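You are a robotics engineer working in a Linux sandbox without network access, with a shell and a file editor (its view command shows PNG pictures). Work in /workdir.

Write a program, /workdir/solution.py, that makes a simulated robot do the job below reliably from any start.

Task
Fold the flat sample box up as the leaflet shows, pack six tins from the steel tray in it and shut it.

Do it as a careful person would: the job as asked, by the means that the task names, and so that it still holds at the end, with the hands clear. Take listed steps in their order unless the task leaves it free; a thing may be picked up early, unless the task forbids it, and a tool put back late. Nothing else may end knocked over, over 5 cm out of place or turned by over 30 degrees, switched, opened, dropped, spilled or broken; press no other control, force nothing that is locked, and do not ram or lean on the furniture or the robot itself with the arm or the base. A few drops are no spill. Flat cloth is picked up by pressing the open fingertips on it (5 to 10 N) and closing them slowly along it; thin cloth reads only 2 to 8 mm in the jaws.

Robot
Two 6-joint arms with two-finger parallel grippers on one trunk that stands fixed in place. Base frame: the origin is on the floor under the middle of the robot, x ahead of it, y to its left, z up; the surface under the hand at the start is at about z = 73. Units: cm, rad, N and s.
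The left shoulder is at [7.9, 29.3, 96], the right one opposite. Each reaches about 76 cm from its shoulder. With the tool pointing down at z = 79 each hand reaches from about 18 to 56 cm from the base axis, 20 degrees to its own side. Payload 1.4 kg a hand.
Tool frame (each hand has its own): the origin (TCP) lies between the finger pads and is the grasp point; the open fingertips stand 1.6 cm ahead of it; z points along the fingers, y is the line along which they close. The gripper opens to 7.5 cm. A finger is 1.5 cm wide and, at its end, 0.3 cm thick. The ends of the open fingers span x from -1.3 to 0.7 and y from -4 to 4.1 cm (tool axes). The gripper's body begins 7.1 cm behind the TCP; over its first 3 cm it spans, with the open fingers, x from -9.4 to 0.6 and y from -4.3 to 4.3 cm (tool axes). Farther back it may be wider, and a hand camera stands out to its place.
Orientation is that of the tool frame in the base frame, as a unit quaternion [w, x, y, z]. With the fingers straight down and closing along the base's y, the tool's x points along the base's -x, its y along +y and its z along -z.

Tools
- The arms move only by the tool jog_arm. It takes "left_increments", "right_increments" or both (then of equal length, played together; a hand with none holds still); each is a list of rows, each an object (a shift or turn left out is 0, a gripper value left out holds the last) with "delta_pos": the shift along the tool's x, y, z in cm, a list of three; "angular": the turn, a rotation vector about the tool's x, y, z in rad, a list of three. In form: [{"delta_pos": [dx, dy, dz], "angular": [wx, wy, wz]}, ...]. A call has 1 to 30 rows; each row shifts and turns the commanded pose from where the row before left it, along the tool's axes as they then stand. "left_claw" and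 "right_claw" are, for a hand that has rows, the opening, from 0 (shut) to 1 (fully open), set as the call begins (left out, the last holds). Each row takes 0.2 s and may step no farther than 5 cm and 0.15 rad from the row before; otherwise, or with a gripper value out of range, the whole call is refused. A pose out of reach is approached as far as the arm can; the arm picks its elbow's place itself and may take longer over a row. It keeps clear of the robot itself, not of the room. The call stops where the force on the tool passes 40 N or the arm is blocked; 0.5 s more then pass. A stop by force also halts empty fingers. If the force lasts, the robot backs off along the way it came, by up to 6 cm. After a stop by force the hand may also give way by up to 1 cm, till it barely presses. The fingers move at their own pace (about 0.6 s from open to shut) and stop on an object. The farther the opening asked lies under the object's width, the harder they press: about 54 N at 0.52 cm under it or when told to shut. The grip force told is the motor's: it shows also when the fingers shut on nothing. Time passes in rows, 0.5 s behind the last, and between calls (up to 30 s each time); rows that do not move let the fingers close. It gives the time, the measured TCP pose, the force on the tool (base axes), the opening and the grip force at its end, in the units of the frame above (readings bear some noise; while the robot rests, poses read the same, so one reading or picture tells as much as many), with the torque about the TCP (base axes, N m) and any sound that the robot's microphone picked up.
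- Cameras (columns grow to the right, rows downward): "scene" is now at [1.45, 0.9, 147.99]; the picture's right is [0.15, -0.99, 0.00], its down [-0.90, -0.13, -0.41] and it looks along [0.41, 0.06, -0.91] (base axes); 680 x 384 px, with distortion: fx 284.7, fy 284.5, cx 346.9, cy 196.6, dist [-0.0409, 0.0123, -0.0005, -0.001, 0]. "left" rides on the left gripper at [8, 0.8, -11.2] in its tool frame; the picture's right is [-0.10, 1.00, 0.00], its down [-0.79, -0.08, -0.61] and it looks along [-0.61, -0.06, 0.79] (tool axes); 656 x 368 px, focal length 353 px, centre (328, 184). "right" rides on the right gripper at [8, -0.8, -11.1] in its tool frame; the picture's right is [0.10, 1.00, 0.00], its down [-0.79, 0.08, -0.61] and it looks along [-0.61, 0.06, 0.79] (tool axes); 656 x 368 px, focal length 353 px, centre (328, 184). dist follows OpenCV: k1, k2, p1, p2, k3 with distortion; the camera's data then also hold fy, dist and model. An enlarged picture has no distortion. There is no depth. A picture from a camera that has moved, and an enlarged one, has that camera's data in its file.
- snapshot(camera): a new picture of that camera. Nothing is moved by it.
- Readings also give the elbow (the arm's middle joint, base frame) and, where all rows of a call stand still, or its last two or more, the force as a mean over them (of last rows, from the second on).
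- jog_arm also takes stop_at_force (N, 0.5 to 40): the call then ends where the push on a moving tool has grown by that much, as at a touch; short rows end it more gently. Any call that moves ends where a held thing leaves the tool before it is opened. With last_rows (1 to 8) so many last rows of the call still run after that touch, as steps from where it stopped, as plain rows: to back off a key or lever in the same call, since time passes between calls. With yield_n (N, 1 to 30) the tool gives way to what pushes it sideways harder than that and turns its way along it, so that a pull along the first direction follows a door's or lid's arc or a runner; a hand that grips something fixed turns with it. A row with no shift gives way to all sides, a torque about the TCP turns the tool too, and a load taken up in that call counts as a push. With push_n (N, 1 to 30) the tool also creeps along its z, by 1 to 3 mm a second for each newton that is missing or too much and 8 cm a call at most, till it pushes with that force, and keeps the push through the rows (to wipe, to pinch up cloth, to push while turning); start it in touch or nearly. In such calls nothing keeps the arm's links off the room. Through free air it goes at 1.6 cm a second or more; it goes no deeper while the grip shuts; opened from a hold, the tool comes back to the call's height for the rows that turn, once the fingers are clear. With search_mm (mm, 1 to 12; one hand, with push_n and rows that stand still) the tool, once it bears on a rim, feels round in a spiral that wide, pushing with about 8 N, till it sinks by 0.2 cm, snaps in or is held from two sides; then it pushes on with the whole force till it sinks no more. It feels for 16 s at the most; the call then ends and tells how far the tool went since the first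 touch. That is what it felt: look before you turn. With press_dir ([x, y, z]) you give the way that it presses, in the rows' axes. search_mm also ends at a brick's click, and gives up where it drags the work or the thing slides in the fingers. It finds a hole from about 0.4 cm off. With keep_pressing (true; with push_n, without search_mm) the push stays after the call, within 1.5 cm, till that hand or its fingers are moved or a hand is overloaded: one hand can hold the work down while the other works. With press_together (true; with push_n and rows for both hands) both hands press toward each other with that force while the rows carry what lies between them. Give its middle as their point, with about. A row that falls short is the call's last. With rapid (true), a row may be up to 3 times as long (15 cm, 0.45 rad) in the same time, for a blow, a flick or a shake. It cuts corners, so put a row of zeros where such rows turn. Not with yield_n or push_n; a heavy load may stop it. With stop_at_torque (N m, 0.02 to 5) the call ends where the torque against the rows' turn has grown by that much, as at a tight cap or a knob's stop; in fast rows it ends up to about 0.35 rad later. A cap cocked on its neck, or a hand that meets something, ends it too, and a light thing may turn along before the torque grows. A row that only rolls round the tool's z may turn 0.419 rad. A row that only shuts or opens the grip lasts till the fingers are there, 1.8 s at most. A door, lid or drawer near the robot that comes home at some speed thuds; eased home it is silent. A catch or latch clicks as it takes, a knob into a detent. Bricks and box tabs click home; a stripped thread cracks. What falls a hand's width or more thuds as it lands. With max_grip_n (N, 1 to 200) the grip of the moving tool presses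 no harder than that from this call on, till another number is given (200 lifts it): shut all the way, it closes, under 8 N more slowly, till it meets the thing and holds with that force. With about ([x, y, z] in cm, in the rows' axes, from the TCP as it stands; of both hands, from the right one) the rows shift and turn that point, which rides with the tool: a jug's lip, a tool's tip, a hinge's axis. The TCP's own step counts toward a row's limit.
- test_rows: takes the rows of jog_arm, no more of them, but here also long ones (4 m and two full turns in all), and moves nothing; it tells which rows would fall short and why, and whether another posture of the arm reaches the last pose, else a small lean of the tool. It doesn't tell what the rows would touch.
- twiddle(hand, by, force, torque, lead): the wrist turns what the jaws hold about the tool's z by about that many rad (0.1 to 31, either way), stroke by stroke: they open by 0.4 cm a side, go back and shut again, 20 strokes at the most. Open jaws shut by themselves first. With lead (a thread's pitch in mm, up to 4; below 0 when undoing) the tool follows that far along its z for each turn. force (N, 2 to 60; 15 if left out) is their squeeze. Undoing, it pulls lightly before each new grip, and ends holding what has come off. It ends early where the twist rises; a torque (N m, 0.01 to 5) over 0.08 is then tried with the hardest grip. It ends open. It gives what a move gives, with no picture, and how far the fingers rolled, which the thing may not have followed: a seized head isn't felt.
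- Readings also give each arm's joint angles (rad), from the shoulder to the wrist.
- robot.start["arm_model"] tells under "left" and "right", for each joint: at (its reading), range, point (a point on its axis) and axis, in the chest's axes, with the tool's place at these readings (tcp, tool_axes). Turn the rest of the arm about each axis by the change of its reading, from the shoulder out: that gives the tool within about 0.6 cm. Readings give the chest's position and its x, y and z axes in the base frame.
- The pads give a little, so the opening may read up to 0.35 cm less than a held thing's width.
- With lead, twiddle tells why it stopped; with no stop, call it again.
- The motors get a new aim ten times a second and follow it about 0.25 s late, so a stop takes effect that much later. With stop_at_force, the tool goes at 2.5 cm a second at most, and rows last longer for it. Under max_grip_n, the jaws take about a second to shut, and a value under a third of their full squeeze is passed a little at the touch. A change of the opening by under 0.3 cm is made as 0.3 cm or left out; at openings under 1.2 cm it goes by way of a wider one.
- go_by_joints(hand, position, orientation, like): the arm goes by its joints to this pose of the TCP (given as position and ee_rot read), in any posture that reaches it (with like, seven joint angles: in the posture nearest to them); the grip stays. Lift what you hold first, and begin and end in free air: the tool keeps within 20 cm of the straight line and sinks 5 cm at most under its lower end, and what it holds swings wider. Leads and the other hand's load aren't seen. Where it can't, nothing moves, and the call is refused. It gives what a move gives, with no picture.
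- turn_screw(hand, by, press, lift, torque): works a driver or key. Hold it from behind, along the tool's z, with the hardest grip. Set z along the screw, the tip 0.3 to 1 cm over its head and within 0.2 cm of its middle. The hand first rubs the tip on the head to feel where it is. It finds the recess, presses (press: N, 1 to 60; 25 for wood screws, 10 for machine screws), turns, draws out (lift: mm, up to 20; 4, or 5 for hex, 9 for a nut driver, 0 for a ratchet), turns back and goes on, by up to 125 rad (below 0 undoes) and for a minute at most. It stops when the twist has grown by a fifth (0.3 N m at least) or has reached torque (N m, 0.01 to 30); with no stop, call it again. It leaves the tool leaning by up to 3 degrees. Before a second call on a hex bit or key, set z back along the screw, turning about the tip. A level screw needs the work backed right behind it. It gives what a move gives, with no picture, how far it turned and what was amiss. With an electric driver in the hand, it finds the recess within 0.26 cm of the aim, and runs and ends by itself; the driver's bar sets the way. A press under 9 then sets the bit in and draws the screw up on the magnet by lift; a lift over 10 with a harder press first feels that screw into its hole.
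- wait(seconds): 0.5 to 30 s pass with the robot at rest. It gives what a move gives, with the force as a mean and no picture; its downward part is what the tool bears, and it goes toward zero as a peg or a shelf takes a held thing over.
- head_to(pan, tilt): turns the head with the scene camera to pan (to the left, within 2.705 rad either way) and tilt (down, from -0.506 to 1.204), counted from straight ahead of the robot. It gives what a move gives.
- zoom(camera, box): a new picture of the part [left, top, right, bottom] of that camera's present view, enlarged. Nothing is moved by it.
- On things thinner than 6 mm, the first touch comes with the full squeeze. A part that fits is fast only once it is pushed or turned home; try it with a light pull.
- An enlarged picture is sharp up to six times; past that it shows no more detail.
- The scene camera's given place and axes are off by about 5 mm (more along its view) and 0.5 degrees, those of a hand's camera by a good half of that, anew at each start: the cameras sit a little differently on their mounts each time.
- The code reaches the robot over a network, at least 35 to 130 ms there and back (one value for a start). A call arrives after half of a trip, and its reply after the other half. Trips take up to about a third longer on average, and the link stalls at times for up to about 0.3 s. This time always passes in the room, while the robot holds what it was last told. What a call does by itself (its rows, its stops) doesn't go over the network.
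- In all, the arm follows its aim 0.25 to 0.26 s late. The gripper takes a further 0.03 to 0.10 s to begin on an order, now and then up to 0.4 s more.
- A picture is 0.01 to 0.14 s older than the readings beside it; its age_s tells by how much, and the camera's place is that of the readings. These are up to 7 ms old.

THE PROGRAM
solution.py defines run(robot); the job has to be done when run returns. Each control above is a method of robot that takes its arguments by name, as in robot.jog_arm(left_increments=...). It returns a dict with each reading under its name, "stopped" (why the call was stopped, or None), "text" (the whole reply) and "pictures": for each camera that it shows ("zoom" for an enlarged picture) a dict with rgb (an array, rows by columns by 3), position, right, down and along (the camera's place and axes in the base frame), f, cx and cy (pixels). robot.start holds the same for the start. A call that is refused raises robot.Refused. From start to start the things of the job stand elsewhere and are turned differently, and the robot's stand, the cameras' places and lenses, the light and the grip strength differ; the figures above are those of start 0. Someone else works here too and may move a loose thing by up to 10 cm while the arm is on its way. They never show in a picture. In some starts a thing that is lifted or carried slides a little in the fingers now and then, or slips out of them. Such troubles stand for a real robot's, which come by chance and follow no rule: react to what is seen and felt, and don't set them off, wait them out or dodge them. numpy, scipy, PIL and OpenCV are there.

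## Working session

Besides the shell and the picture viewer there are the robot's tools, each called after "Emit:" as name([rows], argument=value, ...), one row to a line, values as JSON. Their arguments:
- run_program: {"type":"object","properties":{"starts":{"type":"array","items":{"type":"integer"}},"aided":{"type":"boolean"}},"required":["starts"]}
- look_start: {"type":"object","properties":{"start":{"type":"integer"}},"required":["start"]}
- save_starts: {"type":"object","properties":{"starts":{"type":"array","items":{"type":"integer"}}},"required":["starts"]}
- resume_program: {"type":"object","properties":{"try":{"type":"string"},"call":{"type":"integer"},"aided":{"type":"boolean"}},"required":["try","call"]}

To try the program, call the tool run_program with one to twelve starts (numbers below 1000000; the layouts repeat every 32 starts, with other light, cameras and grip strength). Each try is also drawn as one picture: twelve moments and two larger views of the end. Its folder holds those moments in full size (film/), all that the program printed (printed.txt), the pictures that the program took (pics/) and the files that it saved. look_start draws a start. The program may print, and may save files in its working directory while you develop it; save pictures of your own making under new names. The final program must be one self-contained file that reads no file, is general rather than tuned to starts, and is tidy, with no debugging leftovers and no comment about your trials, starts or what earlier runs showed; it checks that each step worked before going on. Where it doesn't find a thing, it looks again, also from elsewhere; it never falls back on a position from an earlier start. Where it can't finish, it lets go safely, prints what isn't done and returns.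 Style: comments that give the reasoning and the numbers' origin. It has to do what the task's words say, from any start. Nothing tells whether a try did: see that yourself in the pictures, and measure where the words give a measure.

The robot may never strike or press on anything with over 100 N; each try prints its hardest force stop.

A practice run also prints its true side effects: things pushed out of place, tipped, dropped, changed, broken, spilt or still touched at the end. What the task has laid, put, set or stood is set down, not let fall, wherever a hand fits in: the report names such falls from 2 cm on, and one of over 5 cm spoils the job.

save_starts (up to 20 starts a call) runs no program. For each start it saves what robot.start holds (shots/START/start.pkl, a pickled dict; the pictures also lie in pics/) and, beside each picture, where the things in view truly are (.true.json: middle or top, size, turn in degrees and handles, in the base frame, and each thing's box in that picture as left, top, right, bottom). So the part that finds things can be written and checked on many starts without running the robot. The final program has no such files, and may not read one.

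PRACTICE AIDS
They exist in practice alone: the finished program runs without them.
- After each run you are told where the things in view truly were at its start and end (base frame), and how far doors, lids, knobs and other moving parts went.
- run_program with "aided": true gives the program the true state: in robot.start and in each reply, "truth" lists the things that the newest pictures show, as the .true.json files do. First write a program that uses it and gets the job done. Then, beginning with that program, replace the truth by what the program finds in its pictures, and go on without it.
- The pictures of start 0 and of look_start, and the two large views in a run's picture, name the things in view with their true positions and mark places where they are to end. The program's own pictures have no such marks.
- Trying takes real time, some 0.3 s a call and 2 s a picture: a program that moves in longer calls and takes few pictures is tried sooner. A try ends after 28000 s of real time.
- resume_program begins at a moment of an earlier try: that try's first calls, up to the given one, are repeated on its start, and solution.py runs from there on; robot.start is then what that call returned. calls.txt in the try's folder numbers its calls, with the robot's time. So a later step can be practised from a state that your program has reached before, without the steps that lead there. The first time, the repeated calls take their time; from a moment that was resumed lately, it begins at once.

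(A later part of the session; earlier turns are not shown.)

```bash
cd /workdir; cat dev/src/a_geom.py; sed -n 80,200p dev/src/b_card.py; cat dev/src/c_view.py dev/src/d_arm.py
```

```text
import re
from contextlib import suppress
from copy import copy
from itertools import islice, permutations, product

import cv2
import numpy as np
from scipy.optimize import linear_sum_assignment
from scipy.spatial.distance import cdist
from scipy.spatial.transform import Rotation

X, Y, Z = np.eye(3)
rad, deg = np.radians, np.degrees


def unit(v):
    v = np.asarray(v, float)
    return v / np.linalg.norm(v, axis=-1, keepdims=True)


def rot(v):
    """Rotation matrix of a rotation vector."""
    angle = float(np.linalg.norm(v))
    if angle < 1e-12:
        return np.eye(3)
    x, y, z = np.asarray(v) / angle
    k = np.array([[0, -z, y], [z, 0, -x], [-y, x, 0]])
    return np.eye(3) + np.sin(angle) * k + (1 - np.cos(angle)) * k @ k


def rotvec(m):
    return Rotation.from_matrix(m).as_rotvec()


def frame(r=np.eye(3), p=(0, 0, 0)):
    t = np.eye(4)
    t[:3, :3], t[:3, 3] = r, p
    return t


def inverse(t):
    return frame(t[:3, :3].T, -t[:3, :3].T @ t[:3, 3])


def yaw_of(t):
    return np.arctan2(t[1, 0], t[0, 0])


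def apply(t, points):
    return np.asarray(points, float) @ t[:3, :3].T + t[:3, 3]


def turn_about(point, v):
    """The rigid motion that turns by the rotation vector v about a point."""
    r = rot(v)
    return frame(r, point - r @ point)


def axes(z, x_hint):
    """Tool axes with the fingers along z and x as near to x_hint as can be."""
    z = unit(z)
    x = unit(x_hint - z * (z @ np.asarray(x_hint, float)))
    return np.column_stack([x, np.cross(z, x), z])
        net[f"{name} wing"] = Panel("lid", (s * WING_U, 0), (s, 0), np.multiply(wing, (s, 1)), (7,))
    # The inner wall's free edge carries two tabs, and the floor two slots for them.
    for a, b, v in ((-9.08, -7.3, INNER_END), (-6.9, -3.8, 18.2), (-3.4, 3.4, INNER_END),
                    (3.8, 6.9, 18.2), (7.3, 9.08, INNER_END)):
        net["inner"].cuts.append((np.array([a, v]), np.array([b, v]), np.array([0.0, 1.0])))
    for s in (1, -1):
        for v, n in ((6.7, 1.0), (7.2, -1.0)):
            net["floor"].cuts.append((np.array([s * 3.7, v]), np.array([s * 7.0, v]), np.array([0.0, n])))
    return net


NET = build_net()
CREASES = [name for name in NET if name != "floor"]


def panel_frames(angles, base=np.eye(4)):
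    """For each panel, the motion that takes it from the flat net to its place."""
    frames = {"floor": base}
    for name in CREASES:
        panel = NET[name]
        frames[name] = frames[panel.parent] @ turn_about(panel.pivot, rad(angles.get(name, 0.0)) * panel.axis)
    return frames


def cut_samples(pitch=0.5):
    """Points on the cut edges, on both faces: panel, place, outward direction, face's normal."""
    rows = []
    for k, panel in enumerate(NET.values()):
        for a, b, n in panel.cuts:
            count = max(1, int(np.linalg.norm(b - a) / pitch))
            for t in (np.arange(count) + 0.5) / count:
                for z, face in ((CARD, 1), (0, -1)):
                    rows.append([k, *(a + t * (b - a)), z, *n, 0, 0, 0, face])
    rows = np.array(rows)
    return rows[:, 0].astype(int), rows[:, 1:4], rows[:, 4:7], rows[:, 7:10]


CUT_PANEL, CUT_POINT, CUT_OUT, CUT_FACE = cut_samples()


# ---------------------------------------------------------------- pictures
class View:
    """One picture, with its camera's pose (camera to base) and lens."""

    def __init__(self, camera, picture):
        self.camera = camera
        self.rgb = np.asarray(picture["rgb"], np.float32)
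        r = np.column_stack([picture["right"], picture["down"], picture["along"]])
        self.pose = frame(Rotation.from_matrix(r).as_matrix(), picture["position"])
        self.focal = np.array([picture["f"], picture.get("fy", picture["f"])])
        self.centre = np.array([picture["cx"], picture["cy"]]) - 0.5  # as array indices
        self.dist = np.array(picture.get("dist", np.zeros(5)), float)
        self.size = np.array(self.rgb.shape[1::-1])
        smooth = cv2.GaussianBlur(self.rgb, (0, 0), 0.7)
        # Green minus red is linear in a mixed pixel, so it places an edge truly;
        # divided by the brightness it tells card (0.2) from wood (-0.07) and greys (0).
        self.excess = smooth[..., 1] - smooth[..., 0]
        self.level = smooth[..., 1] + smooth[..., 0] + 10
        self.hidden = self.bare = np.zeros(self.excess.shape, np.uint8)  # for the card, and for the tins

    def project(self, points, pose):
        local = apply(inverse(pose), points)
        xy = np.clip(local[..., :2] / np.maximum(local[..., 2:], 1e-2), -3, 3)
        if self.dist.any():
            k1, k2, p1, p2, k3 = self.dist
            x, y = xy[..., 0], xy[..., 1]
            r2 = x * x + y * y
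            gain = 1 + r2 * (k1 + r2 * (k2 + r2 * k3))
            xy = np.stack([x * gain + 2 * p1 * x * y + p2 * (r2 + 2 * x * x),
                           y * gain + p1 * (r2 + 2 * y * y) + 2 * p2 * x * y], -1)
        return xy * self.focal + self.centre

    def onto_plane(self, pixels, pose, height):
        """Where the rays through these pixels meet a level plane."""
        xy = (np.asarray(pixels, float).reshape(-1, 2) - self.centre) / self.focal
        if self.dist.any():
            xy = cv2.undistortPoints(xy[:, None], np.eye(3), self.dist)[:, 0]
        rays = np.column_stack([xy, np.ones(len(xy))]) @ pose[:3, :3].T
        eye = pose[:3, 3]
        return eye + rays * ((height - eye[2]) / np.minimum(rays[:, 2:], -1e-3))

    @staticmethod
    def sample(image, pixels):
        at = np.asarray(pixels, np.float32)
        flat = at.reshape(-1, at.shape[-2], 2)
        values = cv2.remap(image, flat[..., 0], flat[..., 1], cv2.INTER_LINEAR, borderMode=cv2.BORDER_REPLICATE)
        return values.reshape(at.shape[:-1] + image.shape[2:])

    def shows(self, pixels, mask=None):
        inside = np.all((pixels > 3) & (pixels < self.size - 4), -1)
        index = np.clip(pixels, 0, self.size - 1).astype(int)
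        return inside & ((self.hidden if mask is None else mask)[index[..., 1], index[..., 0]] == 0)

    def green(self, pixels):
        return self.sample(self.excess, pixels) > GREEN * self.sample(self.level, pixels)

    def hide(self, points, pose, grow):
        """Mark the picture of a convex body, given by its corners, as not telling anything."""
        local = apply(inverse(pose), points)
        if (local[:, 2] > 1).sum() >= 3:
            hull = cv2.convexHull(self.project(points[local[:, 2] > 1], pose).astype(np.int32))
            cv2.fillConvexPoly(self.hidden, hull, 1)
            cv2.polylines(self.hidden, [hull], True, 1, 2 * grow)


GREEN = 0.09  # between the card's 0.2 and the 0.04 that a colour cast gives to grey


def first_panel_hit(frames, eye, targets):
    """For rays from the eye through the targets: the nearest panel's share of the way (inf: none)."""
    nearest = np.full(len(targets), np.inf)
    for name, panel in NET.items():
        back = inverse(frames[name])
        start, rays = apply(back, eye), (targets - eye) @ back[:3, :3].T
        face = CARD if start[2] > CARD / 2 else 0.0
        share = (face - start[2]) / np.where(np.abs(rays[:, 2]) < 1e-9, 1e-9, rays[:, 2])
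        hit = (share > 0) & (panel.outside(start + share[:, None] * rays) < 0)
        nearest = np.where(hit, np.minimum(nearest, share), nearest)
    return nearest


def place_cuts(frames, index):
    stack = np.array(list(frames[name] for name in NET))[CUT_PANEL[index]]
    turn = stack[:, :3, :3]
    return [np.einsum("nij,nj->ni", turn, CUT_POINT[index]) + stack[:, :3, 3],
            np.einsum("nij,nj->ni", turn, CUT_OUT[index]), np.einsum("nij,nj->ni", turn, CUT_FACE[index])]


def visible_cuts(view, pose, frames):
    """The cut edges at which this view should show green turning into something else.

    Gives their indices, pixels and outward directions in the picture. The cut
    itself is brown, so an edge shows against other card too if the cut faces the eye.
    """
    index = np.arange(len(CUT_PANEL))
    points, out, face = place_cuts(frames, index)
    eye = pose[:3, 3]
    sight = unit(eye - points)
    pixels = view.project(points, pose)
    keep = (np.sum(face * sight, 1) > 0.12) & view.shows(pixels)
    index, points, out, face, sight, pixels = (a[keep] for a in (index, points, out, face, sight, pixels))
    along = unit(view.project(points + 0.05 * np.cross(out, face), pose) - pixels + 1e-9)
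    normal = np.column_stack([along[:, 1], -along[:, 0]])
    normal *= np.sign(np.sum(normal * (view.project(points + 0.05 * out, pose) - pixels), 1))[:, None]
    distance = np.linalg.norm(eye - points, axis=1)
    pixel_size = distance / view.focal[0]
    unblocked = first_panel_hit(frames, eye, points - 0.1 * out) > 1 - 0.25 / distance
    cut_shows = CARD * np.sum(out * sight, 1) > 1.6 * pixel_size
    beside = points + (normal @ pose[:3, :2].T) * np.maximum(3 * pixel_size, 0.12)[:, None]
    on_table = np.isinf(first_panel_hit(frames, eye, beside))
    keep = unblocked & (cut_shows | on_table)
    return index[keep], pixels[keep], normal[keep]


def edge_strength(view, pixels, normal, reach):
    """Along each normal, at every pixel within reach: how clearly green ends there (0 to 1)."""
    steps = np.arange(-reach - 3, reach + 4)
    line = pixels[:, None] + steps[None, :, None] * normal[:, None]
    excess, level = view.sample(view.excess, line), view.sample(view.level, line)
    inner = (excess[:, :-6] + excess[:, 1:-5]) / (level[:, :-6] + level[:, 1:-5])
    fall = (excess[:, 2:-4] - excess[:, 4:-2]) / np.minimum(level[:, 1:-5], 400)
    outer = np.minimum(excess[:, 4:-2] / level[:, 4:-2], excess[:, 5:-1] / level[:, 5:-1])
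    good = (inner > GREEN) & (outer < 0.7 * inner) & view.shows(line[:, 1:-5]) & view.shows(line[:, 5:-1])
    return np.where(good, np.maximum(fall, 0), 0.0)


def find_edges(view, pixels, normal, reach):
    """The nearest clear end of the green along each normal, each within its reach: pixels, or nan."""
    if not len(pixels):
        return np.zeros(0)
    widest = int(np.ceil(reach.max())) + 1
    strength = edge_strength(view, pixels, normal, widest)
    peak = (strength[:, 1:-1] >= strength[:, :-2]) & (strength[:, 1:-1] >= strength[:, 2:]) & (strength[:, 1:-1] > 0.035)
    offsets = np.arange(-widest + 1, widest)
    share = np.abs(offsets) / reach[:, None]
    merit = np.where(peak & (share <= 1), np.minimum(strength[:, 1:-1], 0.1) * np.exp(-2 * share ** 2), 0)
    best = merit.argmax(1)
    rows = np.arange(len(best))
    a, b, c = strength[rows, best], strength[rows, best + 1], strength[rows, best + 2]
    fine = np.where((a > 0) & (c > 0), 0.5 * (a - c) / np.minimum(a - 2 * b + c, -1e-6), 0)
    return np.where(merit.max(1) > 0, offsets[best] + fine, np.nan)



# ---------------------------------------------------------------- the arms
# Link sizes (cm) and joint ranges (rad) are those of robot.start["arm_model"].
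# The left arm is the mirror image of the right one.
SIGN = {"left": -1, "right": 1}
OTHER = {"left": "right", "right": "left"}
SHOULDER_OUT, SHOULDER_Z, UPPER_ARM, FOREARM, FOREARM_BEND, WRIST_LINK = 2.0, 96.0, 26.4, 25.22, 0.2403, 7.39
WRIST_TO_TCP = np.array([4.41, 0.0, 16.63])
JOINT_LOW = np.array([-2.583, -1.536, 0.035, -1.536, 0.035, -2.059])
JOINT_HIGH = np.array([3.019, 2.059, 3.054, 1.536, 3.107, 2.059])
MID_RANGE = (JOINT_LOW + JOINT_HIGH) / 2


def arm_base(hand):
    return np.array([6.0, -30.0 * SIGN[hand], 0.0])


def arm_chain(hand, q):
    """The tool's pose for six joint angles, and each joint's point and axis."""
    s = SIGN[hand]
    plane = rot(Z * s * q[0])
    out, across = plane[:, 0], plane[:, 1]
    points = [arm_base(hand), arm_base(hand) + SHOULDER_OUT * out + SHOULDER_Z * Z]
    for length, slope in ((UPPER_ARM, q[1]), (FOREARM, q[1] + q[2] - FOREARM_BEND), (WRIST_LINK, sum(q[1:4]))):
        points.append(points[-1] + length * (np.sin(slope) * out + np.cos(slope) * Z))
    wrist = plane @ rot(Y * sum(q[1:4])) @ rot(X * s * (q[4] - np.pi / 2))
    r = wrist @ rot(Z * s * q[5])
    joint_axes = [s * Z, across, across, across, s * wrist[:, 0], s * wrist[:, 2]]
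    return frame(r, points[-1] + r @ WRIST_TO_TCP), np.array(points + points[-1:]), np.array(joint_axes)


def arm_angles(hand, poses, offset=np.zeros(6)):
    """Elbow-up joint angles for tool poses (any number), and the room left to the nearest joint limit.

    The limits also hold for the joints' readings, which are less than the angles by the offset.
    An elbow bent by less than 0.35 rad counts as at its limit: the robot's reckoning of force fails there.
    """
    s = SIGN[hand]
    r = poses[..., :3, :3]
    wrist = poses[..., :3, 3] - r @ WRIST_TO_TCP - arm_base(hand)
    bearing = np.arctan2(wrist[..., 1], wrist[..., 0])
    c, n = np.cos(bearing)[..., None], np.sin(bearing)[..., None]
    out, across = c * r[..., 0, :] + n * r[..., 1, :], c * r[..., 1, :] - n * r[..., 0, :]
    pitch = np.arctan2(out[..., 2], r[..., 2, 2]) % (2 * np.pi)
    far = np.hypot(wrist[..., 0], wrist[..., 1]) - SHOULDER_OUT - WRIST_LINK * np.sin(pitch)
    up = wrist[..., 2] - SHOULDER_Z - WRIST_LINK * np.cos(pitch)
    cosine = (far ** 2 + up ** 2 - UPPER_ARM ** 2 - FOREARM ** 2) / (2 * UPPER_ARM * FOREARM)
    bend = np.arccos(np.clip(cosine, -1, 1))
    lean = np.arctan2(far, up) - np.arctan2(FOREARM * np.sin(bend), UPPER_ARM + FOREARM * np.cos(bend))
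    q = np.stack([s * bearing, lean, bend + FOREARM_BEND, pitch - lean - bend - FOREARM_BEND,
                  np.pi / 2 - s * np.arcsin(np.clip(across[..., 2], -1, 1)),
                  s * np.arctan2(across[..., 0], across[..., 1])], -1)
    room = np.minimum(q - JOINT_LOW - np.maximum(offset, 0), JOINT_HIGH + np.minimum(offset, 0) - q).min(-1)
    return q, np.minimum(room, np.where(cosine < 1, 0.5 * (bend - max(offset[2], 0)) - 0.125, -0.2 - 3 * (cosine - 1)))


# The hand in its tool frame, from the robot's description and its outline in the
# hand cameras. A finger's cross sections: z, x from, x to, thickness.
FINGER = ((1.6, -0.6, 0.7, 0.28), (-1.4, -4.1, 0.7, 0.8), (-6.2, -9.4, 0.7, 2.5))
TIP, OPEN = 1.6, 7.5  # the fingertips' lead over the TCP, and the widest opening


def box_corners(x, y, z):
    return np.array([[a, b, c] for a in x for b in y for c in z], float)


def finger_pieces(opening):
    """The corners of each finger's two convex halves."""
    pieces = []
    for side in (1, -1):
        rings = [box_corners((x0, x1), side * (opening / 2 + np.array([0, thick])), (z,)) for z, x0, x1, thick in FINGER]
        pieces += [np.vstack(rings[:2]), np.vstack(rings[1:])]
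    return pieces


def hand_pieces(opening):
    half = max(4.6, opening / 2 + 2.6)
    return finger_pieces(opening) + [box_corners((-9.4, 0.9), (-half, half), (-6.4, -10.1))]


WRIST_PIECES = [box_corners((-7.6, -1.2), (-3.2, 3.2), (-10, -20)),  # the gripper's motor
                box_corners((5.5, 10.8), (-3, 3), (-10, -14.8)),  # the camera
                box_corners((-2, 7), (-1.3, 1.3), (-12, -15))]  # its stalk


def link_piece(a, b, radius):
    return np.vstack([p + box_corners(*[(-radius, radius)] * 3) * 0.85 for p in (a, b)])


def arm_pieces(hand, q, opening):
    """Convex pieces that cover the whole arm, in the base frame."""
    tool, points, _ = arm_chain(hand, q)
    links = [link_piece(a, b, r) for a, b, r in zip(points[1:4], points[2:5], (6, 5, 4.5))]
    return [apply(tool, piece) for piece in hand_pieces(opening) + WRIST_PIECES] + links


def sag(hand, q):
    """How far the joints give under the arm's weight, beyond their mean (degrees).

    Hand-camera views of a known object give 0.25 and 0.6 degrees per N m at the
    elbow and the wrist; the masses (kg) need only be rough for that.
    """
    tool, points, joint_axes = arm_chain(hand, q)
    loads = ((1.0, (points[2] + points[3]) / 2), (0.4, points[4]), (0.8, apply(tool, [-3.5, 0, -10])))
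    torque = [sum(0.0981 * m * joint_axes[j] @ np.cross(at - points[j], -Z) for m, at in loads[j - 2:]) for j in (2, 3)]
    return np.array([0, 0, 0.25 * (torque[0] - 4.0), 0.6 * (torque[1] - 0.7), 0, 0])
```

```bash
cd /workdir; cat dev/src/e_yfind.py dev/src/i_tins.py
```

```text
# ---------------------------------------------------------------- finding things
TRAY_FLOOR = 0.4  # the tray's floor over the table
TRAY_SLOTS = 7.57 * np.array([[u, v, 0] for u in (-1, 0, 1) for v in (-0.5, 0.5)])  # where its tins stand


def top_view(view, pose, height, corner, size, pitch):
    """The pixels of a level grid (rows along x, columns along y), and the grid's points."""
    cells = np.round(np.divide(size, pitch)).astype(int)
    grid = np.dstack([np.mgrid[:cells[0], :cells[1]].transpose(1, 2, 0) * pitch + corner, np.full(cells, height)])
    return view.project(grid, pose), grid


def find_box(view, pose, angles, near, turns):
    """The box's pose by its green shape, anywhere on the table, and the area (square cm) that this shape explains.

    Standing panels are drawn as they would look at the pose near; turns are degrees from it.
    """
    pitch, half, eye = 0.5, 80, pose[:3, 3]
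    pixels, grid = top_view(view, pose, TABLE_Z, (-30, -110), (150, 200), pitch)
    evidence = (np.where(view.green(pixels), 1, -1) * view.shows(pixels)).astype(np.float32)
    best = (-np.inf,)
    for turn in turns:
        box, shape = near @ frame(rot(Z * rad(turn))), np.zeros((2 * half + 1,) * 2, np.float32)
        for name, place in panel_frames(angles, box).items():
            corners = apply(place, np.insert(NET[name].outline, 2, CARD, 1))
            corners = eye + (corners - eye) * (TABLE_Z - eye[2]) / (corners[:, 2:] - eye[2])
            cv2.fillConvexPoly(shape, np.round((corners - box[:3, 3])[:, 1::-1] / pitch + half).astype(np.int32), 1)
        shape = 2 * shape - cv2.dilate(shape, np.ones((9, 9)))  # with a band of table round it
        score = cv2.matchTemplate(evidence, shape, cv2.TM_CCORR) * pitch ** 2
        row, column = np.unravel_index(score.argmax(), score.shape)
        best = max(best, (score.max(), turn, frame(box[:3, :3], grid[row + half, column + half])), key=lambda option: option[0])
    return best[2], best[0]


def find_table_edge(view, pose, box):
    """The table's front edge: the last line short of the box at which the picture changes all along.

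    Where the robot's own plate hides that edge, the plate's outline is found, which is on the safe side.
    """
    pixels, grid = top_view(view, pose, TABLE_Z, (12, -50), (box[0, 3] - 19, 75), 0.25)
    colour, plain = np.log(view.sample(view.rgb, pixels) + 8), view.shows(pixels, view.bare) & ~view.green(pixels)
    both = plain[4:] & plain[:-4]
    change = (np.minimum(np.linalg.norm(colour[4:] - colour[:-4], axis=2) / 0.35, 1) * both).sum(1) / np.maximum(both.sum(1), 60)
    return grid[np.flatnonzero(change > 0.85 * change.max())[-1], 0, 0] + 0.25


def find_standing(view, pose, frames):
    """What stands behind the box, as the leaflet does: whatever is there that is not of the wood's colour.

    Each is given as a block over all of the table that it hides, as high as the leaflet (27 cm).
    """
    pitch = 0.5
    pixels, grid = top_view(view, pose, TABLE_Z, frames["floor"][:2, 3] + [4, -42], (50, 88), pitch)
    red, _, blue = cv2.split(np.log(cv2.GaussianBlur(view.sample(view.rgb, pixels), (0, 0), 1) + 10))
    bare = np.isinf(first_panel_hit(frames, pose[:3, 3], grid.reshape(-1, 3))).reshape(red.shape)
    from_card = pitch * cv2.distanceTransform(bare.astype(np.uint8), cv2.DIST_L2, 3)
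    shown = view.shows(pixels) & (from_card > 1.5)
    if not np.any(shown & (from_card < 4.5)):
        return []
    wood = np.median((blue - red)[shown & (from_card < 4.5)])
    other = cv2.morphologyEx((shown & (blue - red > wood + 0.16)).astype(np.uint8), cv2.MORPH_OPEN, np.ones((3, 3)))
    count, labels = cv2.connectedComponents(other)
    patches = [(grid[labels == k][:, :2], view.green(pixels)[labels == k].mean()) for k in range(1, count)]
    # The tray and the floor beside the table are pale too, but bear no green pictures of the box.
    return [Slab(cv2.convexHull(points.astype(np.float32))[:, 0], TABLE_Z, TABLE_Z + 27)
            for points, green in patches if len(points) * pitch ** 2 > 30 and green > 0.03]


def find_tray(tins, last=None):
    """The tray's pose by the rows that its tins stand in, and how many of them do; of equal ones, that nearest the last."""
    options = []
    for a, b in permutations(tins, 2):
        if abs(np.linalg.norm(b - a) - 7.57) < 0.6:
            for yaw, slot in product(np.arctan2(*(b - a)[1::-1]) + np.array([0, np.pi / 2]), TRAY_SLOTS):
                tray = frame(rot(Z * yaw), a - rot(Z * yaw) @ slot)
                misses = cdist(apply(tray, TRAY_SLOTS), tins).min(1)
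                moved = 0 if last is None else cdist(apply(tray, TRAY_SLOTS), apply(last, TRAY_SLOTS)).min(1).mean()
                options.append((np.sum(misses < 0.9), -moved - misses[misses < 0.9].mean(), tray))
    count, _, tray = max(options, key=lambda option: option[:2], default=(0, 0, last))
    return tray, count


def find_tins(view, pose, height, corner, size, pitch):
    """The middles of the tins whose lids lie at this height, best first, each with its score (0 to 1).

    A lid's cream label is 2.05 cm in radius. All the way round it has more blue than
    its gold rim, the tray, the table and the card; in shadow it still has a greater share of blue.
    """
    pixels, grid = top_view(view, pose, height, corner, size, pitch)
    shown = view.shows(pixels, view.bare).astype(np.float32)
    red, _, blue = cv2.split(np.log(cv2.GaussianBlur(view.sample(view.rgb, pixels), (0, 0), 0.6) + 10))
    cues = np.dstack([blue, blue - red])

    def at(image, radius, way):
        move = np.column_stack([np.eye(2), -radius * way[::-1] / pitch])
        return cv2.warpAffine(image, move, image.shape[1::-1])

    plain = np.dstack([cv2.morphologyEx(blue, cv2.MORPH_CLOSE, np.ones((int(0.3 / pitch) * 2 + 1,) * 2)), cues[..., 1]])  # without the print
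    falls, sight = [], unit(grid.mean((0, 1)) - pose[:3, 3])
    for way in np.array([(np.cos(angle), np.sin(angle)) for angle in rad(np.arange(0, 360, 15))]):
        if way @ sight[:2] > 0.68:  # at a slant the far rim is too thin to show
            continue
        inside = np.minimum(at(plain, 1.0, way), at(plain, 1.7, way))
        fall = (inside - np.minimum(at(cues, 2.2, way), at(cues, 2.2 + 2 * pitch, way))).max(-1)
        seen = np.minimum(*(at(shown, radius, way) for radius in (1.5, 2.5))) > 0.5
        falls.append(np.where(seen, np.clip(fall / 0.25, -1, 1), 0.4))
    score = cv2.GaussianBlur(np.sort(falls, 0)[:len(falls) // 2].mean(0), (0, 0), 0.15 / pitch)
    found = []
    while score.max() > 0.5:
        cell = np.array(np.unravel_index(score.argmax(), score.shape))
        cells = np.argwhere(score > 0.9 * score.max())
        middle = cells[np.linalg.norm(cells - cell, axis=1) < 1 / pitch].mean(0)
        found.append((np.r_[corner + middle * pitch, height - TIN_HEIGHT / 2], score.max()))
        cv2.circle(score, cell[::-1].tolist(), int(4 / pitch), 0, -1)
    return found


# ---------------------------------------------------------------- the tins
TIN_OPEN, TIN_LOOSE = 6.6, 5.1  # the opening to take a tin, and to let it go among others
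OVER_TINS, OVER_TRAY, OVER_WALLS = 3.3, 5.0, 6.4  # how high a tin is carried, and from where it is looked at


def common_grip(picks, places):
    """The best hand and tilt that are good both to take a tin and to set it down: (merit, (hand, tilt))."""
    return max(((picks[key][0] + places[key][0], key) for key in picks if key in places), default=(-9, None))


def upright(grips):
    """The grips that are tilted least; steeper ones set a tin down a centimetre off its spot."""
    most = max(15, min(abs(tilt) for _, tilt in grips))
    return {key: grip for key, grip in grips.items() if abs(key[1]) <= most}


class Packer(Hands):
    def tin_grips(self, box, middle, opening, rise):
        """For each hand and tilt about the jaws' line, the best way round to hold a tin here: {(hand, tilt): (merit, pose)}."""
        sprung = {name: self.angle(name) - 12 for name in ("near back ear", "far back ear")}  # they give that much and come back
        stages, grips = [Stage(opening, self.folded(box, **sprung), ("table", "floor"))] * 3, {}
        for tilt in (0, 15, -15, 28, -28, 40, -40):
            turns = np.array([jaw_turn(rot(Z * yaw) @ X, 0, 1, tilt) for yaw in rad(np.arange(0, 360, 10))])
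            down = frames_of(turns, middle + (0.3 + abs(tilt) / 200) * Z - turns @ TIN_GRIP)
            poses = np.stack([frame(p=height * Z) @ down for height in (rise, rise / 2, 0)], 1)
            for hand in HANDS:
                # A stretched arm is less true. A negative tilt lowers the camera, which then sees the lid at a slant.
                bend = self.room.reach(hand, poses)[0][..., 2].min(1) - FOREARM_BEND
                cost = np.where(bend > 0.55, 1.5 * np.maximum(0.8 - bend, 0), np.inf) + max(tilt / 100, -tilt / 60)
                found = self.choose(hand, poses, stages, cost)
                if found:
                    grips[hand, tilt] = found[0], down[found[1]]
        return grips

    def in_box(self, tin):
        return NET["floor"].outside(apply(inverse(self.world.box()), tin)) < 0

    def plan_spots(self, box):
        """The free spots, each with the grips that are good there whichever others are filled; None if one is out of reach."""
        room, places = self.room, []
        packed, loose = room.packed, room.loose
        spots = np.delete(SPOTS, linear_sum_assignment(cdist(np.reshape(packed, (-1, 3)), SPOTS))[1], 0)
        room.loose = [tin for tin in loose if not self.in_box(tin)]
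        for k, spot in enumerate(spots):
            room.packed = [*packed, *np.delete(spots, k, 0)]
            places.append(self.tin_grips(box, apply(box, spot), TIN_LOOSE, OVER_WALLS) if all(places) else {})
        room.packed, room.loose = packed, loose
        return all(places) and list(zip(spots, places))

    def tins_near(self, view, middle, reach, rises=(0,)):
        """The tins that a hand's view shows at about this place, nearest first.

        The arm's errors may put their lids higher by these rises (mostly under 0.4 cm); at the right one they look their true size.
        """
        def search(rise):
            return find_tins(view, self.world.camera(view), middle[2] + rise + TIN_HEIGHT / 2, middle[:2] - reach - 3, [2 * reach + 6] * 2, 0.1)

        weights = [np.exp(max([0] + [score for _, score in search(rise)]) / 0.04 - (rise / 0.4) ** 2 / 2) for rise in rises]
        found = search(np.average(rises, weights=weights))
        return sorted((at for at, score in found if score > CLEAR_LID), key=lambda at: np.linalg.norm(at - middle))

    def opening_for(self, tin):
        return TIN_LOOSE + 0.4 if self.in_box(tin) else TIN_OPEN

    def pick_grips(self, box, tin):
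        """The grips to take a tin with. For one that stands badly in the box, the fingers may have to brush the card."""
        for self.room.leniency in (0, 0.5, 1):
            grips = self.tin_grips(box, tin, self.opening_for(tin), OVER_TRAY)
            if grips:
                break
        self.room.leniency = 0
        return grips

    def take_tin(self, tin, hand, pick):
        """Gives the tin's middle in the tool frame."""
        self.park(OTHER[hand])
        self.travel(hand, shifted(pick, OVER_TRAY * Z), self.opening_for(tin))
        seen = self.tins_near(self.snap(hand), tin, 8, (-0.4, 0, 0.4, 0.8, 1.2))
        # The arm's errors shift all tins alike. One that someone has moved may now stand too close to another.
        shifts = [at - other for at in seen[1:] for other in self.room.loose if other is not tin and np.linalg.norm(at - other) < 2.5]
        allowed = (0.9 if shifts else 2.2) + 0.4 * self.setbacks
        if not seen or np.linalg.norm(seen[0] - tin - np.median(shifts or [0], 0)) > min(allowed, 3):
            raise Trouble("a tin is not where it was")
        pick = shifted(pick, seen[0] - tin)
        self.move(hand, shifted(pick, OVER_TINS * Z), speed=8)
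        self.steer({hand: pick})
        if self.force(hand)[2] > 12:
            raise Trouble("a finger came down on something")
        self.set_jaws(hand, 0, 45, rows=5)
        inside = apply(inverse(self.world.tool(hand)), seen[0]) * [1, 0, 1]
        self.room.loose = [other for other in self.room.loose if other is not tin]
        self.carrying[hand] = pick
        self.move(hand, shifted(pick, OVER_TINS * Z), speed=8)
        self.feel_tin(hand)
        return inside

    def feel_tin(self, hand):
        if not -0.7 < self.world.opening[hand] - 2 * TIN_RADIUS < 0.4:
            del self.carrying[hand]
            raise Trouble("the tin is not in the jaws")

    def carry(self, hand, goal):
        """Take a tin to a pose above the box, level, and no higher than it must go."""
        frames, start = self.world.frames(), self.here(hand)
        poses = np.array([between(start, goal, share) for share in np.linspace(0, 1, 17)])
        tins = poses[:, :3, 3] + poses[:, :3, :3] @ TIN_GRIP
        near_box = NET["floor"].outside(apply(inverse(frames["floor"]), tins)) < 6.5
        poses[:, 2, 3] = np.where(np.maximum.accumulate(near_box), goal[2, 3], start[2, 3])
        stages = [Stage(2 * TIN_RADIUS, frames, other=self.balls(OTHER[hand]))] * len(poses)
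        if self.room.spare(hand, poses[None], stages)[0] > 0:
            self.move(hand, poses, speed=16)
        else:
            inward = unit((arm_base(hand) - start[:3, 3]) * [1, 1, 0])
            ends = [shifted(start, (OVER_WALLS - OVER_TINS) * Z + share * inward) for share in (0, 1.5, 3)]
            self.move(hand, max(ends, key=lambda end: min(self.room.reach(hand, end)[1], 0.1)))
            self.travel(hand, goal)
        self.feel_tin(hand)

    def note_packed(self, view):
        """Correct the places of the packed tins that this view shows."""
        box = self.world.box()
        for at in apply(inverse(box), np.reshape(self.tins_near(view, apply(box, SPOTS.mean(0)), 9), (-1, 3))):
            for k, middle in enumerate(self.room.packed):
                if np.linalg.norm(at - middle) < 1.5:
                    self.room.packed[k] = at

    def set_tin(self, hand, inside, spot, place):
        self.carry(hand, shifted(self.world.box() @ place, OVER_WALLS * Z))
        self.note_packed(self.check(hand))
        for other in self.room.packed:  # give way to a neighbour that stands off its spot
            spot = spot + unit(spot - other) * np.clip(2 * TIN_RADIUS + 0.7 - np.linalg.norm(spot - other), 0, 0.4)
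        down = self.world.box() @ shifted(place, spot - apply(place, inside))
        self.move(hand, [shifted(down, OVER_WALLS * Z), shifted(down, OVER_TINS * Z)], speed=8)
        self.steer({hand: shifted(down, 0.8 * Z)})
        if self.force(hand)[2] > 12:
            raise Trouble("the tin came down on something")
        self.steer({hand: shifted(down, -0.2 * Z)}, speed=5)
        self.feel_tin(hand)
        self.room.packed.append(apply(inverse(self.world.box()) @ self.world.tool(hand), inside) * [1, 1, 0] + spot * Z)
        self.set_jaws(hand, TIN_LOOSE, rows=2)
        del self.carrying[hand]
        self.move(hand, shifted(down, OVER_WALLS * Z), speed=12)

    def put_down(self, hand):
        """Set a tin down outside the box: where it was taken, unless another place has been chosen."""
        pose, here = self.carrying[hand], self.here(hand)
        above = shifted(pose, OVER_TRAY * Z)
        high = max(above[2, 3], here[2, 3], TABLE_Z + OVER_WALLS + 2 if self.in_box(here[:3, 3]) else 0)
        self.move(hand, [shifted(here, (high - here[2, 3]) * Z), shifted(above, (high - above[2, 3]) * Z), shifted(pose, 0.8 * Z)])
        self.steer({hand: shifted(pose, -0.2 * Z)}, speed=5)
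        self.set_jaws(hand, TIN_LOOSE + 0.5)
        del self.carrying[hand]
        self.move(hand, above)

    def pass_on(self, tin, picks, places):
        """One hand sets a tin down for the other, if that can then pack it upright. Gives its middle and the grips there."""
        room, outline = self.room, place_cuts(self.world.frames(), slice(None))[0]
        grid = np.array([[x, y, TABLE_Z + TIN_HEIGHT / 2] for x in room.edge + np.arange(6, 27, 3) for y in range(-15, 16, 3)])
        free = [at for at in grid if min(cdist([at], outline).min(), *(slab.distance(at) for slab in room.obstacles())) > 6 and not self.in_box(at)]
        free += [at for at in ([] if room.tray is None else apply(room.tray, TRAY_SLOTS)) if cdist([at], room.loose).min() > 6]
        for middle in sorted(free, key=lambda at: np.hypot(at[0] - 38, at[1]))[:16]:  # both arms work easily about there
            grips = self.tin_grips(self.world.box(), middle, TIN_OPEN, OVER_TRAY)
            key = common_grip(picks, grips)[1]
            if key and common_grip(grips, upright(places))[1]:
                hand = key[0]
                self.take_tin(tin, hand, picks[key][1])
                self.carry(hand, shifted(grips[key][1], OVER_TRAY * Z))
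                self.carrying[hand] = grips[key][1]
                self.put_down(hand)
                self.room.loose.append(middle)
                return middle, grips
        return tin, picks

    def pack(self):
        """Carry the loose tins to the free spots, first any that stands badly in the box, and count them again."""
        self.survey()
        spots = self.arrange(self.plan_spots)
        box, packed = self.world.box(), len(self.room.packed)
        tins = [(tin, self.pick_grips(box, tin)) for tin in self.room.loose]
        tins = sorted((entry for entry in tins if entry[1]), key=lambda entry: not self.in_box(entry[0]))
        if not tins:
            raise Trouble("no loose tin is within reach")
        merits = [[common_grip(picks, upright(places))[0] for _, places in spots] for _, picks in tins]
        for n, k in zip(*linear_sum_assignment(merits, maximize=True)):
            (tin, picks), (spot, places) = tins[n], spots[k]
            if not common_grip(picks, upright(places))[1]:
                tin, picks = self.pass_on(tin, picks, places)
            key = common_grip(picks, upright(places))[1] or common_grip(picks, places)[1]
            if key:
                self.set_tin(key[0], self.take_tin(tin, key[0], picks[key][1]), spot, inverse(box) @ places[key][1])
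                self.setbacks = 0
        if len(self.room.packed) == packed:  # no hand reaches both a tin and a spot, so the box has to come nearer
            self.shift_box(lambda box: any(common_grip(picks, places)[1] for _, places in self.plan_spots(box) or () for _, picks in tins), 100)
        self.survey()
```

```bash
cd /workdir; ls dev/src; wc -l dev/src/*; cat dev/mk.sh; sed -n 1,120p dev/src/a_geom.py; tail -c 300 dev/src/c_view.py | cat -A | tail -8
```

```text
a_geom.py
b_card.py
c_view.py
d_arm.py
e_world.py
e_yfind.py
e_zroom.py
f_rig.py
g_eyes.py
h_skills.py
i_tins.py
j_job.py
    63 dev/src/a_geom.py
   117 dev/src/b_card.py
   144 dev/src/c_view.py
   107 dev/src/d_arm.py
   240 dev/src/e_world.py
   117 dev/src/e_yfind.py
   188 dev/src/e_zroom.py
   262 dev/src/f_rig.py
   213 dev/src/g_eyes.py
   727 dev/src/h_skills.py
   196 dev/src/i_tins.py
   226 dev/src/j_job.py
  2600 total
#!/bin/bash
# dev build: dev/mk.sh [extra files]; final: dev/mk.sh final
cd /workdir
if [ "$1" = final ]; then cat dev/src/*.py > solution.py; else cat dev/src/*.py dev/lab2.py $(for e in "$@"; do echo dev/$e.py; done) > solution.py; fi
python3 -c "import ast;ast.parse(open('solution.py').read())"; python3 -m pyflakes solution.py 2>/dev/null | head
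import re
from contextlib import suppress
from copy import copy
from itertools import islice, permutations, product

import cv2
import numpy as np
from scipy.optimize import linear_sum_assignment
from scipy.spatial.distance import cdist
from scipy.spatial.transform import Rotation

X, Y, Z = np.eye(3)
rad, deg = np.radians, np.degrees


def unit(v):
    v = np.asarray(v, float)
    return v / np.linalg.norm(v, axis=-1, keepdims=True)


def rot(v):
    """Rotation matrix of a rotation vector."""
    angle = float(np.linalg.norm(v))
    if angle < 1e-12:
        return np.eye(3)
    x, y, z = np.asarray(v) / angle
    k = np.array([[0, -z, y], [z, 0, -x], [-y, x, 0]])
    return np.eye(3) + np.sin(angle) * k + (1 - np.cos(angle)) * k @ k


def rotvec(m):
    return Rotation.from_matrix(m).as_rotvec()


def frame(r=np.eye(3), p=(0, 0, 0)):
    t = np.eye(4)
    t[:3, :3], t[:3, 3] = r, p
    return t


def inverse(t):
    return frame(t[:3, :3].T, -t[:3, :3].T @ t[:3, 3])


def yaw_of(t):
    return np.arctan2(t[1, 0], t[0, 0])


def apply(t, points):
    return np.asarray(points, float) @ t[:3, :3].T + t[:3, 3]


def turn_about(point, v):
    """The rigid motion that turns by the rotation vector v about a point."""
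    r = rot(v)
    return frame(r, point - r @ point)


def axes(z, x_hint):
    """Tool axes with the fingers along z and x as near to x_hint as can be."""
    z = unit(z)
    x = unit(x_hint - z * (z @ np.asarray(x_hint, float)))
    return np.column_stack([x, np.cross(z, x), z])
t = merit.argmax(1)$
    rows = np.arange(len(best))$
    a, b, c = strength[rows, best], strength[rows, best + 1], strength[rows, best + 2]$
    fine = np.where((a > 0) & (c > 0), 0.5 * (a - c) / np.minimum(a - 2 * b + c, -1e-6), 0)$
    return np.where(merit.max(1) > 0, offsets[best] + fine, np.nan)$
$
```

```bash
cd /workdir; cat dev/lab2.py; grep -n "agrees" -r dev/src dev/*.py; grep -n "list(frames" -r dev/src
```

```text
import pickle,time,base64,zlib,traceback
np.set_printoptions(precision=2,suppress=True,linewidth=250)
SHORT={'right side':'near','left side':'far','right front ear':'near front ear','right back ear':'near back ear','left front ear':'far front ear','left back ear':'far back ear','front wall':'front','wall top':'rim','inner wall':'inner','back wall':'back','lid':'lid','lid flap':'flap','right lid wing':'near wing','left lid wing':'far wing'}
LOG=open('log.txt','w');NC=[0];SNAP={};LOOKS=[];TRUTH={};T0=time.time();STEP=[0]
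def log(*a): print(NC[0],*a,file=LOG,flush=True)
def ff(v,n=1): return ','.join('%.*f'%(n,x) for x in np.ravel(v))
def sh(k): return k.replace(' front ear','F').replace(' back ear','B').replace(' wing','W')
def wrap(cls,name):
    def deco(f):
        old=getattr(cls,name);setattr(cls,name,lambda s,*a,**k:f(old,s,*a,**k))
    return deco
def state(s): return {k:v for k,v in s.__dict__.items() if k not in('robot','last','first_sight') and not callable(v)}
@wrap(Rig,'call')
def _(old,s,name,**kw):
    try: r=old(s,name,**kw)
    finally: NC[0]+=1
    if r.get('truth') and r.get('pictures'):
        tr=r['truth'];TRUTH['a']={SHORT.get(t['name'][16:],t['name']):t['now'] for t in tr if 'now' in t}
        for t in tr:
            if t['name']=='flat sample box': TRUTH['b']=[*t['centre'][:2],(t['yaw']+360)%360-180]
    ex=[l for l in r['text'].split('\n') if l and not l.startswith(('left_','right_','chest','head','t:')) and 'allow a turn' not in l and 'so far' not in l]
    if ex and (name=='jog_arm' or 'heard' in r['text']): log('TEXT',ex)
    return r
@wrap(Rig,'play')
def _(old,s,paths,speed,*a,**kw):
    try: return old(s,paths,speed,*a,**kw)
    finally:
        for h in paths:
            r=s.last;B=s.world.box();T=inverse(B)@s.world.tool(h);R=B[:3,:3]
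            log(h[0],'tip',ff(apply(T,TIP*Z)),'z',ff(T[:3,2],2),'e',ff((read_pose(r,h)[:3,3]-s.aim[h][:3,3])@R),'F',ff(np.array(r[h+'_wrist_force'])@R,0),'M',ff(np.array(r[h+'_moment'])@R,2),'w',r[h+'_grip_width'],round(r[h+'_gripper_force']))
FITS=[]
@wrap(World,'fit')
def _(old,s,*a,**k):
    f=old(s,*a,**k);FITS.append(f);return f
@wrap(Eyes,'masked')
def _(old,s,camera,picture):
    LOOKS.append((NC[0],camera,{k:v for k,v in picture.items() if k!='rgb'},pickle.dumps(state(s)),dict(TRUTH)));return old(s,camera,picture)
def tell(s,tag):
    w=s.world;a=w.angles();t=TRUTH.get('a',{});f=[f for f in FITS if f.world is w] or FITS[-1:]
    rv=[g.score for g in FITS if f and g.differs(f[-1])]
    log(tag,*['%s%d/%d w%d/%d s%d%s'%('' if f.good else 'BAD ',len(f.found),len(f.expected),f.wrong,f.card,f.score,' r%d'%max(rv) if rv else '') for f in f[-1:]],'box',ff(w.x[SLOT['box']][[0,1,5]]),ff(TRUTH.get('b',[])),
        ' '.join('%s=%.0f%s'%(sh(k),a[k],'/%.0f'%t[k] if k in t else '') for k in a if abs(a[k])>1.5 or abs(t.get(k,0))>1.5));FITS.clear()
def told(name,tag):
    @wrap(Eyes,name)
    def _(old,s,*a,**k):
        if FITS and name=='place_box': tell(s,'UNSURE')
        try: return old(s,*a,**k)
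        finally:
            if FITS: tell(s,tag+' '+(a[0][0] if isinstance(a[0],str) else ''))
told('check','check');told('look','LOOK');told('place_box','SURVEY');told('calibrate','CAL')
@wrap(Eyes,'count_tins')
def _(old,s,*a):
    n=old(s,*a);r=s.room
    log('TINS',n,'edge %.1f'%r.edge,'tray',None if r.tray is None else ff([*r.tray[:2,3],deg(yaw_of(r.tray))%180],0),'stand',[ff([*k.outline.min(0),*k.outline.max(0)],0) for k in r.standing],'loose',len(r.loose),'packed',[ff(p[:2]) for p in r.packed]);return n
def say(p):
    if isinstance(p,Pinch): return '%s %s along %s flip %d skew %d back %.1f top %.0f'%(p.name,p.hand,p.along,p.flip,p.skew,p.back,p.top)
    if isinstance(p,Push): return '%s m%.1f z %s'%(p.hand,p.merit,ff(p.poses[1][:3,2]))
    if isinstance(p,np.ndarray): return 'at '+ff(p[:3,3],0)+' z '+ff(p[:3,2]) if p.ndim==2 else ff(p)
    if isinstance(p,list): return ' '.join('%s:%s'%(ff(q[0][:2],0),''.join(sorted({k[0][0] for k in q[1]}))) for q in p)
    return ' | '.join(map(say,p)) if isinstance(p,tuple) else str(p)
@wrap(Hands,'arrange')
def _(old,s,planner):
    p=old(s,planner);log('PLAN',say(p));return p
for nm in('drag','slide'):
    @wrap(Hands,nm)
    def _(old,s,h,p,goal,nm=nm):
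        log('PLAN',nm,h,say(p),'to',ff([*goal[:2,3],deg(yaw_of(goal))]));return old(s,h,p,goal)
@wrap(Packer,'take_tin')
def _(old,s,tin,h,pick):
    log('PLAN take',h,ff(tin),'z',ff(pick[:3,2],2),'y',ff(pick[:3,1],2));r=old(s,tin,h,pick);log('TAKEN',ff(r,2));return r
@wrap(Packer,'tins_near')
def _(old,s,view,middle,reach,*k):
    r=old(s,view,middle,reach,*k);log('SEEN',reach,[ff(a-middle,2) for a in r]);return r
@wrap(Packer,'set_tin')
def _(old,s,h,inside,spot,place):
    log('PLAN set',h,ff(spot),'z',ff(place[:3,2],2),'y',ff(place[:3,1],2));old(s,h,inside,spot,place);log('SET',ff(s.room.packed[-1],2))
@wrap(Job,'pursue')
def _(old,s,what,attempt,*a):
    def att():
        SNAP[NC[0]]=pickle.dumps((state(s),what,s.first_sight and s.room.edge));log('STEP',what,'t=%d real=%d'%(s.last['t'],time.time()-T0))
        if len(SNAP)%5==0: dump()
        if time.time()-T0>CAP: raise Unfinished('time cap')
        try: attempt()
        except Trouble as e: log('TROUBLE',e,[f.name for f in traceback.extract_tb(e.__traceback__) if f.name not in('_','<lambda>','att')]);raise
    if STOP and what.startswith(STOP): raise Unfinished('stop')
    return old(s,what,att,*a)
STOP=None;CAP=3900
def dump(): pickle.dump(SNAP,open('snap.pkl','wb'));pickle.dump(LOOKS,open('looks.pkl','wb'))
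for c in (World,Room,Slab,Drum): c.__module__='solmod'
import sys,types
sys.modules['solmod']=types.ModuleType('solmod');sys.modules['solmod'].__dict__.update(World=World,Room=Room,Slab=Slab,Drum=Drum)
_run=run
def run(robot):
    if 'RESUME' in globals():
        d,what,edge=pickle.loads(zlib.decompress(base64.b64decode(RESUME[1])));NC[0]=RESUME[0]
        @wrap(Job,'__init__')
        def _(old,s,robot): old(s,robot);s.__dict__.update(d);s.first_sight=True
        @wrap(Job,'steps')
        def _(old,s):
            st=old(s);s.first_sight=None;return st[[x[0] for x in st].index(what):]
        globals()['find_table_edge']=lambda *a:edge
    try: _run(robot)
    finally: log('END real=%d'%(time.time()-T0));dump()
dev/src/e_world.py:229:        self.agrees = self.wrong < 0.15 * self.card + 5
dev/src/e_world.py:230:        self.good = self.agrees and len(found) >= max(12, 0.6 * len(expected))
dev/src/c_view.py:85:    stack = np.array(list(frames[name] for name in NET))[CUT_PANEL[index]]
```

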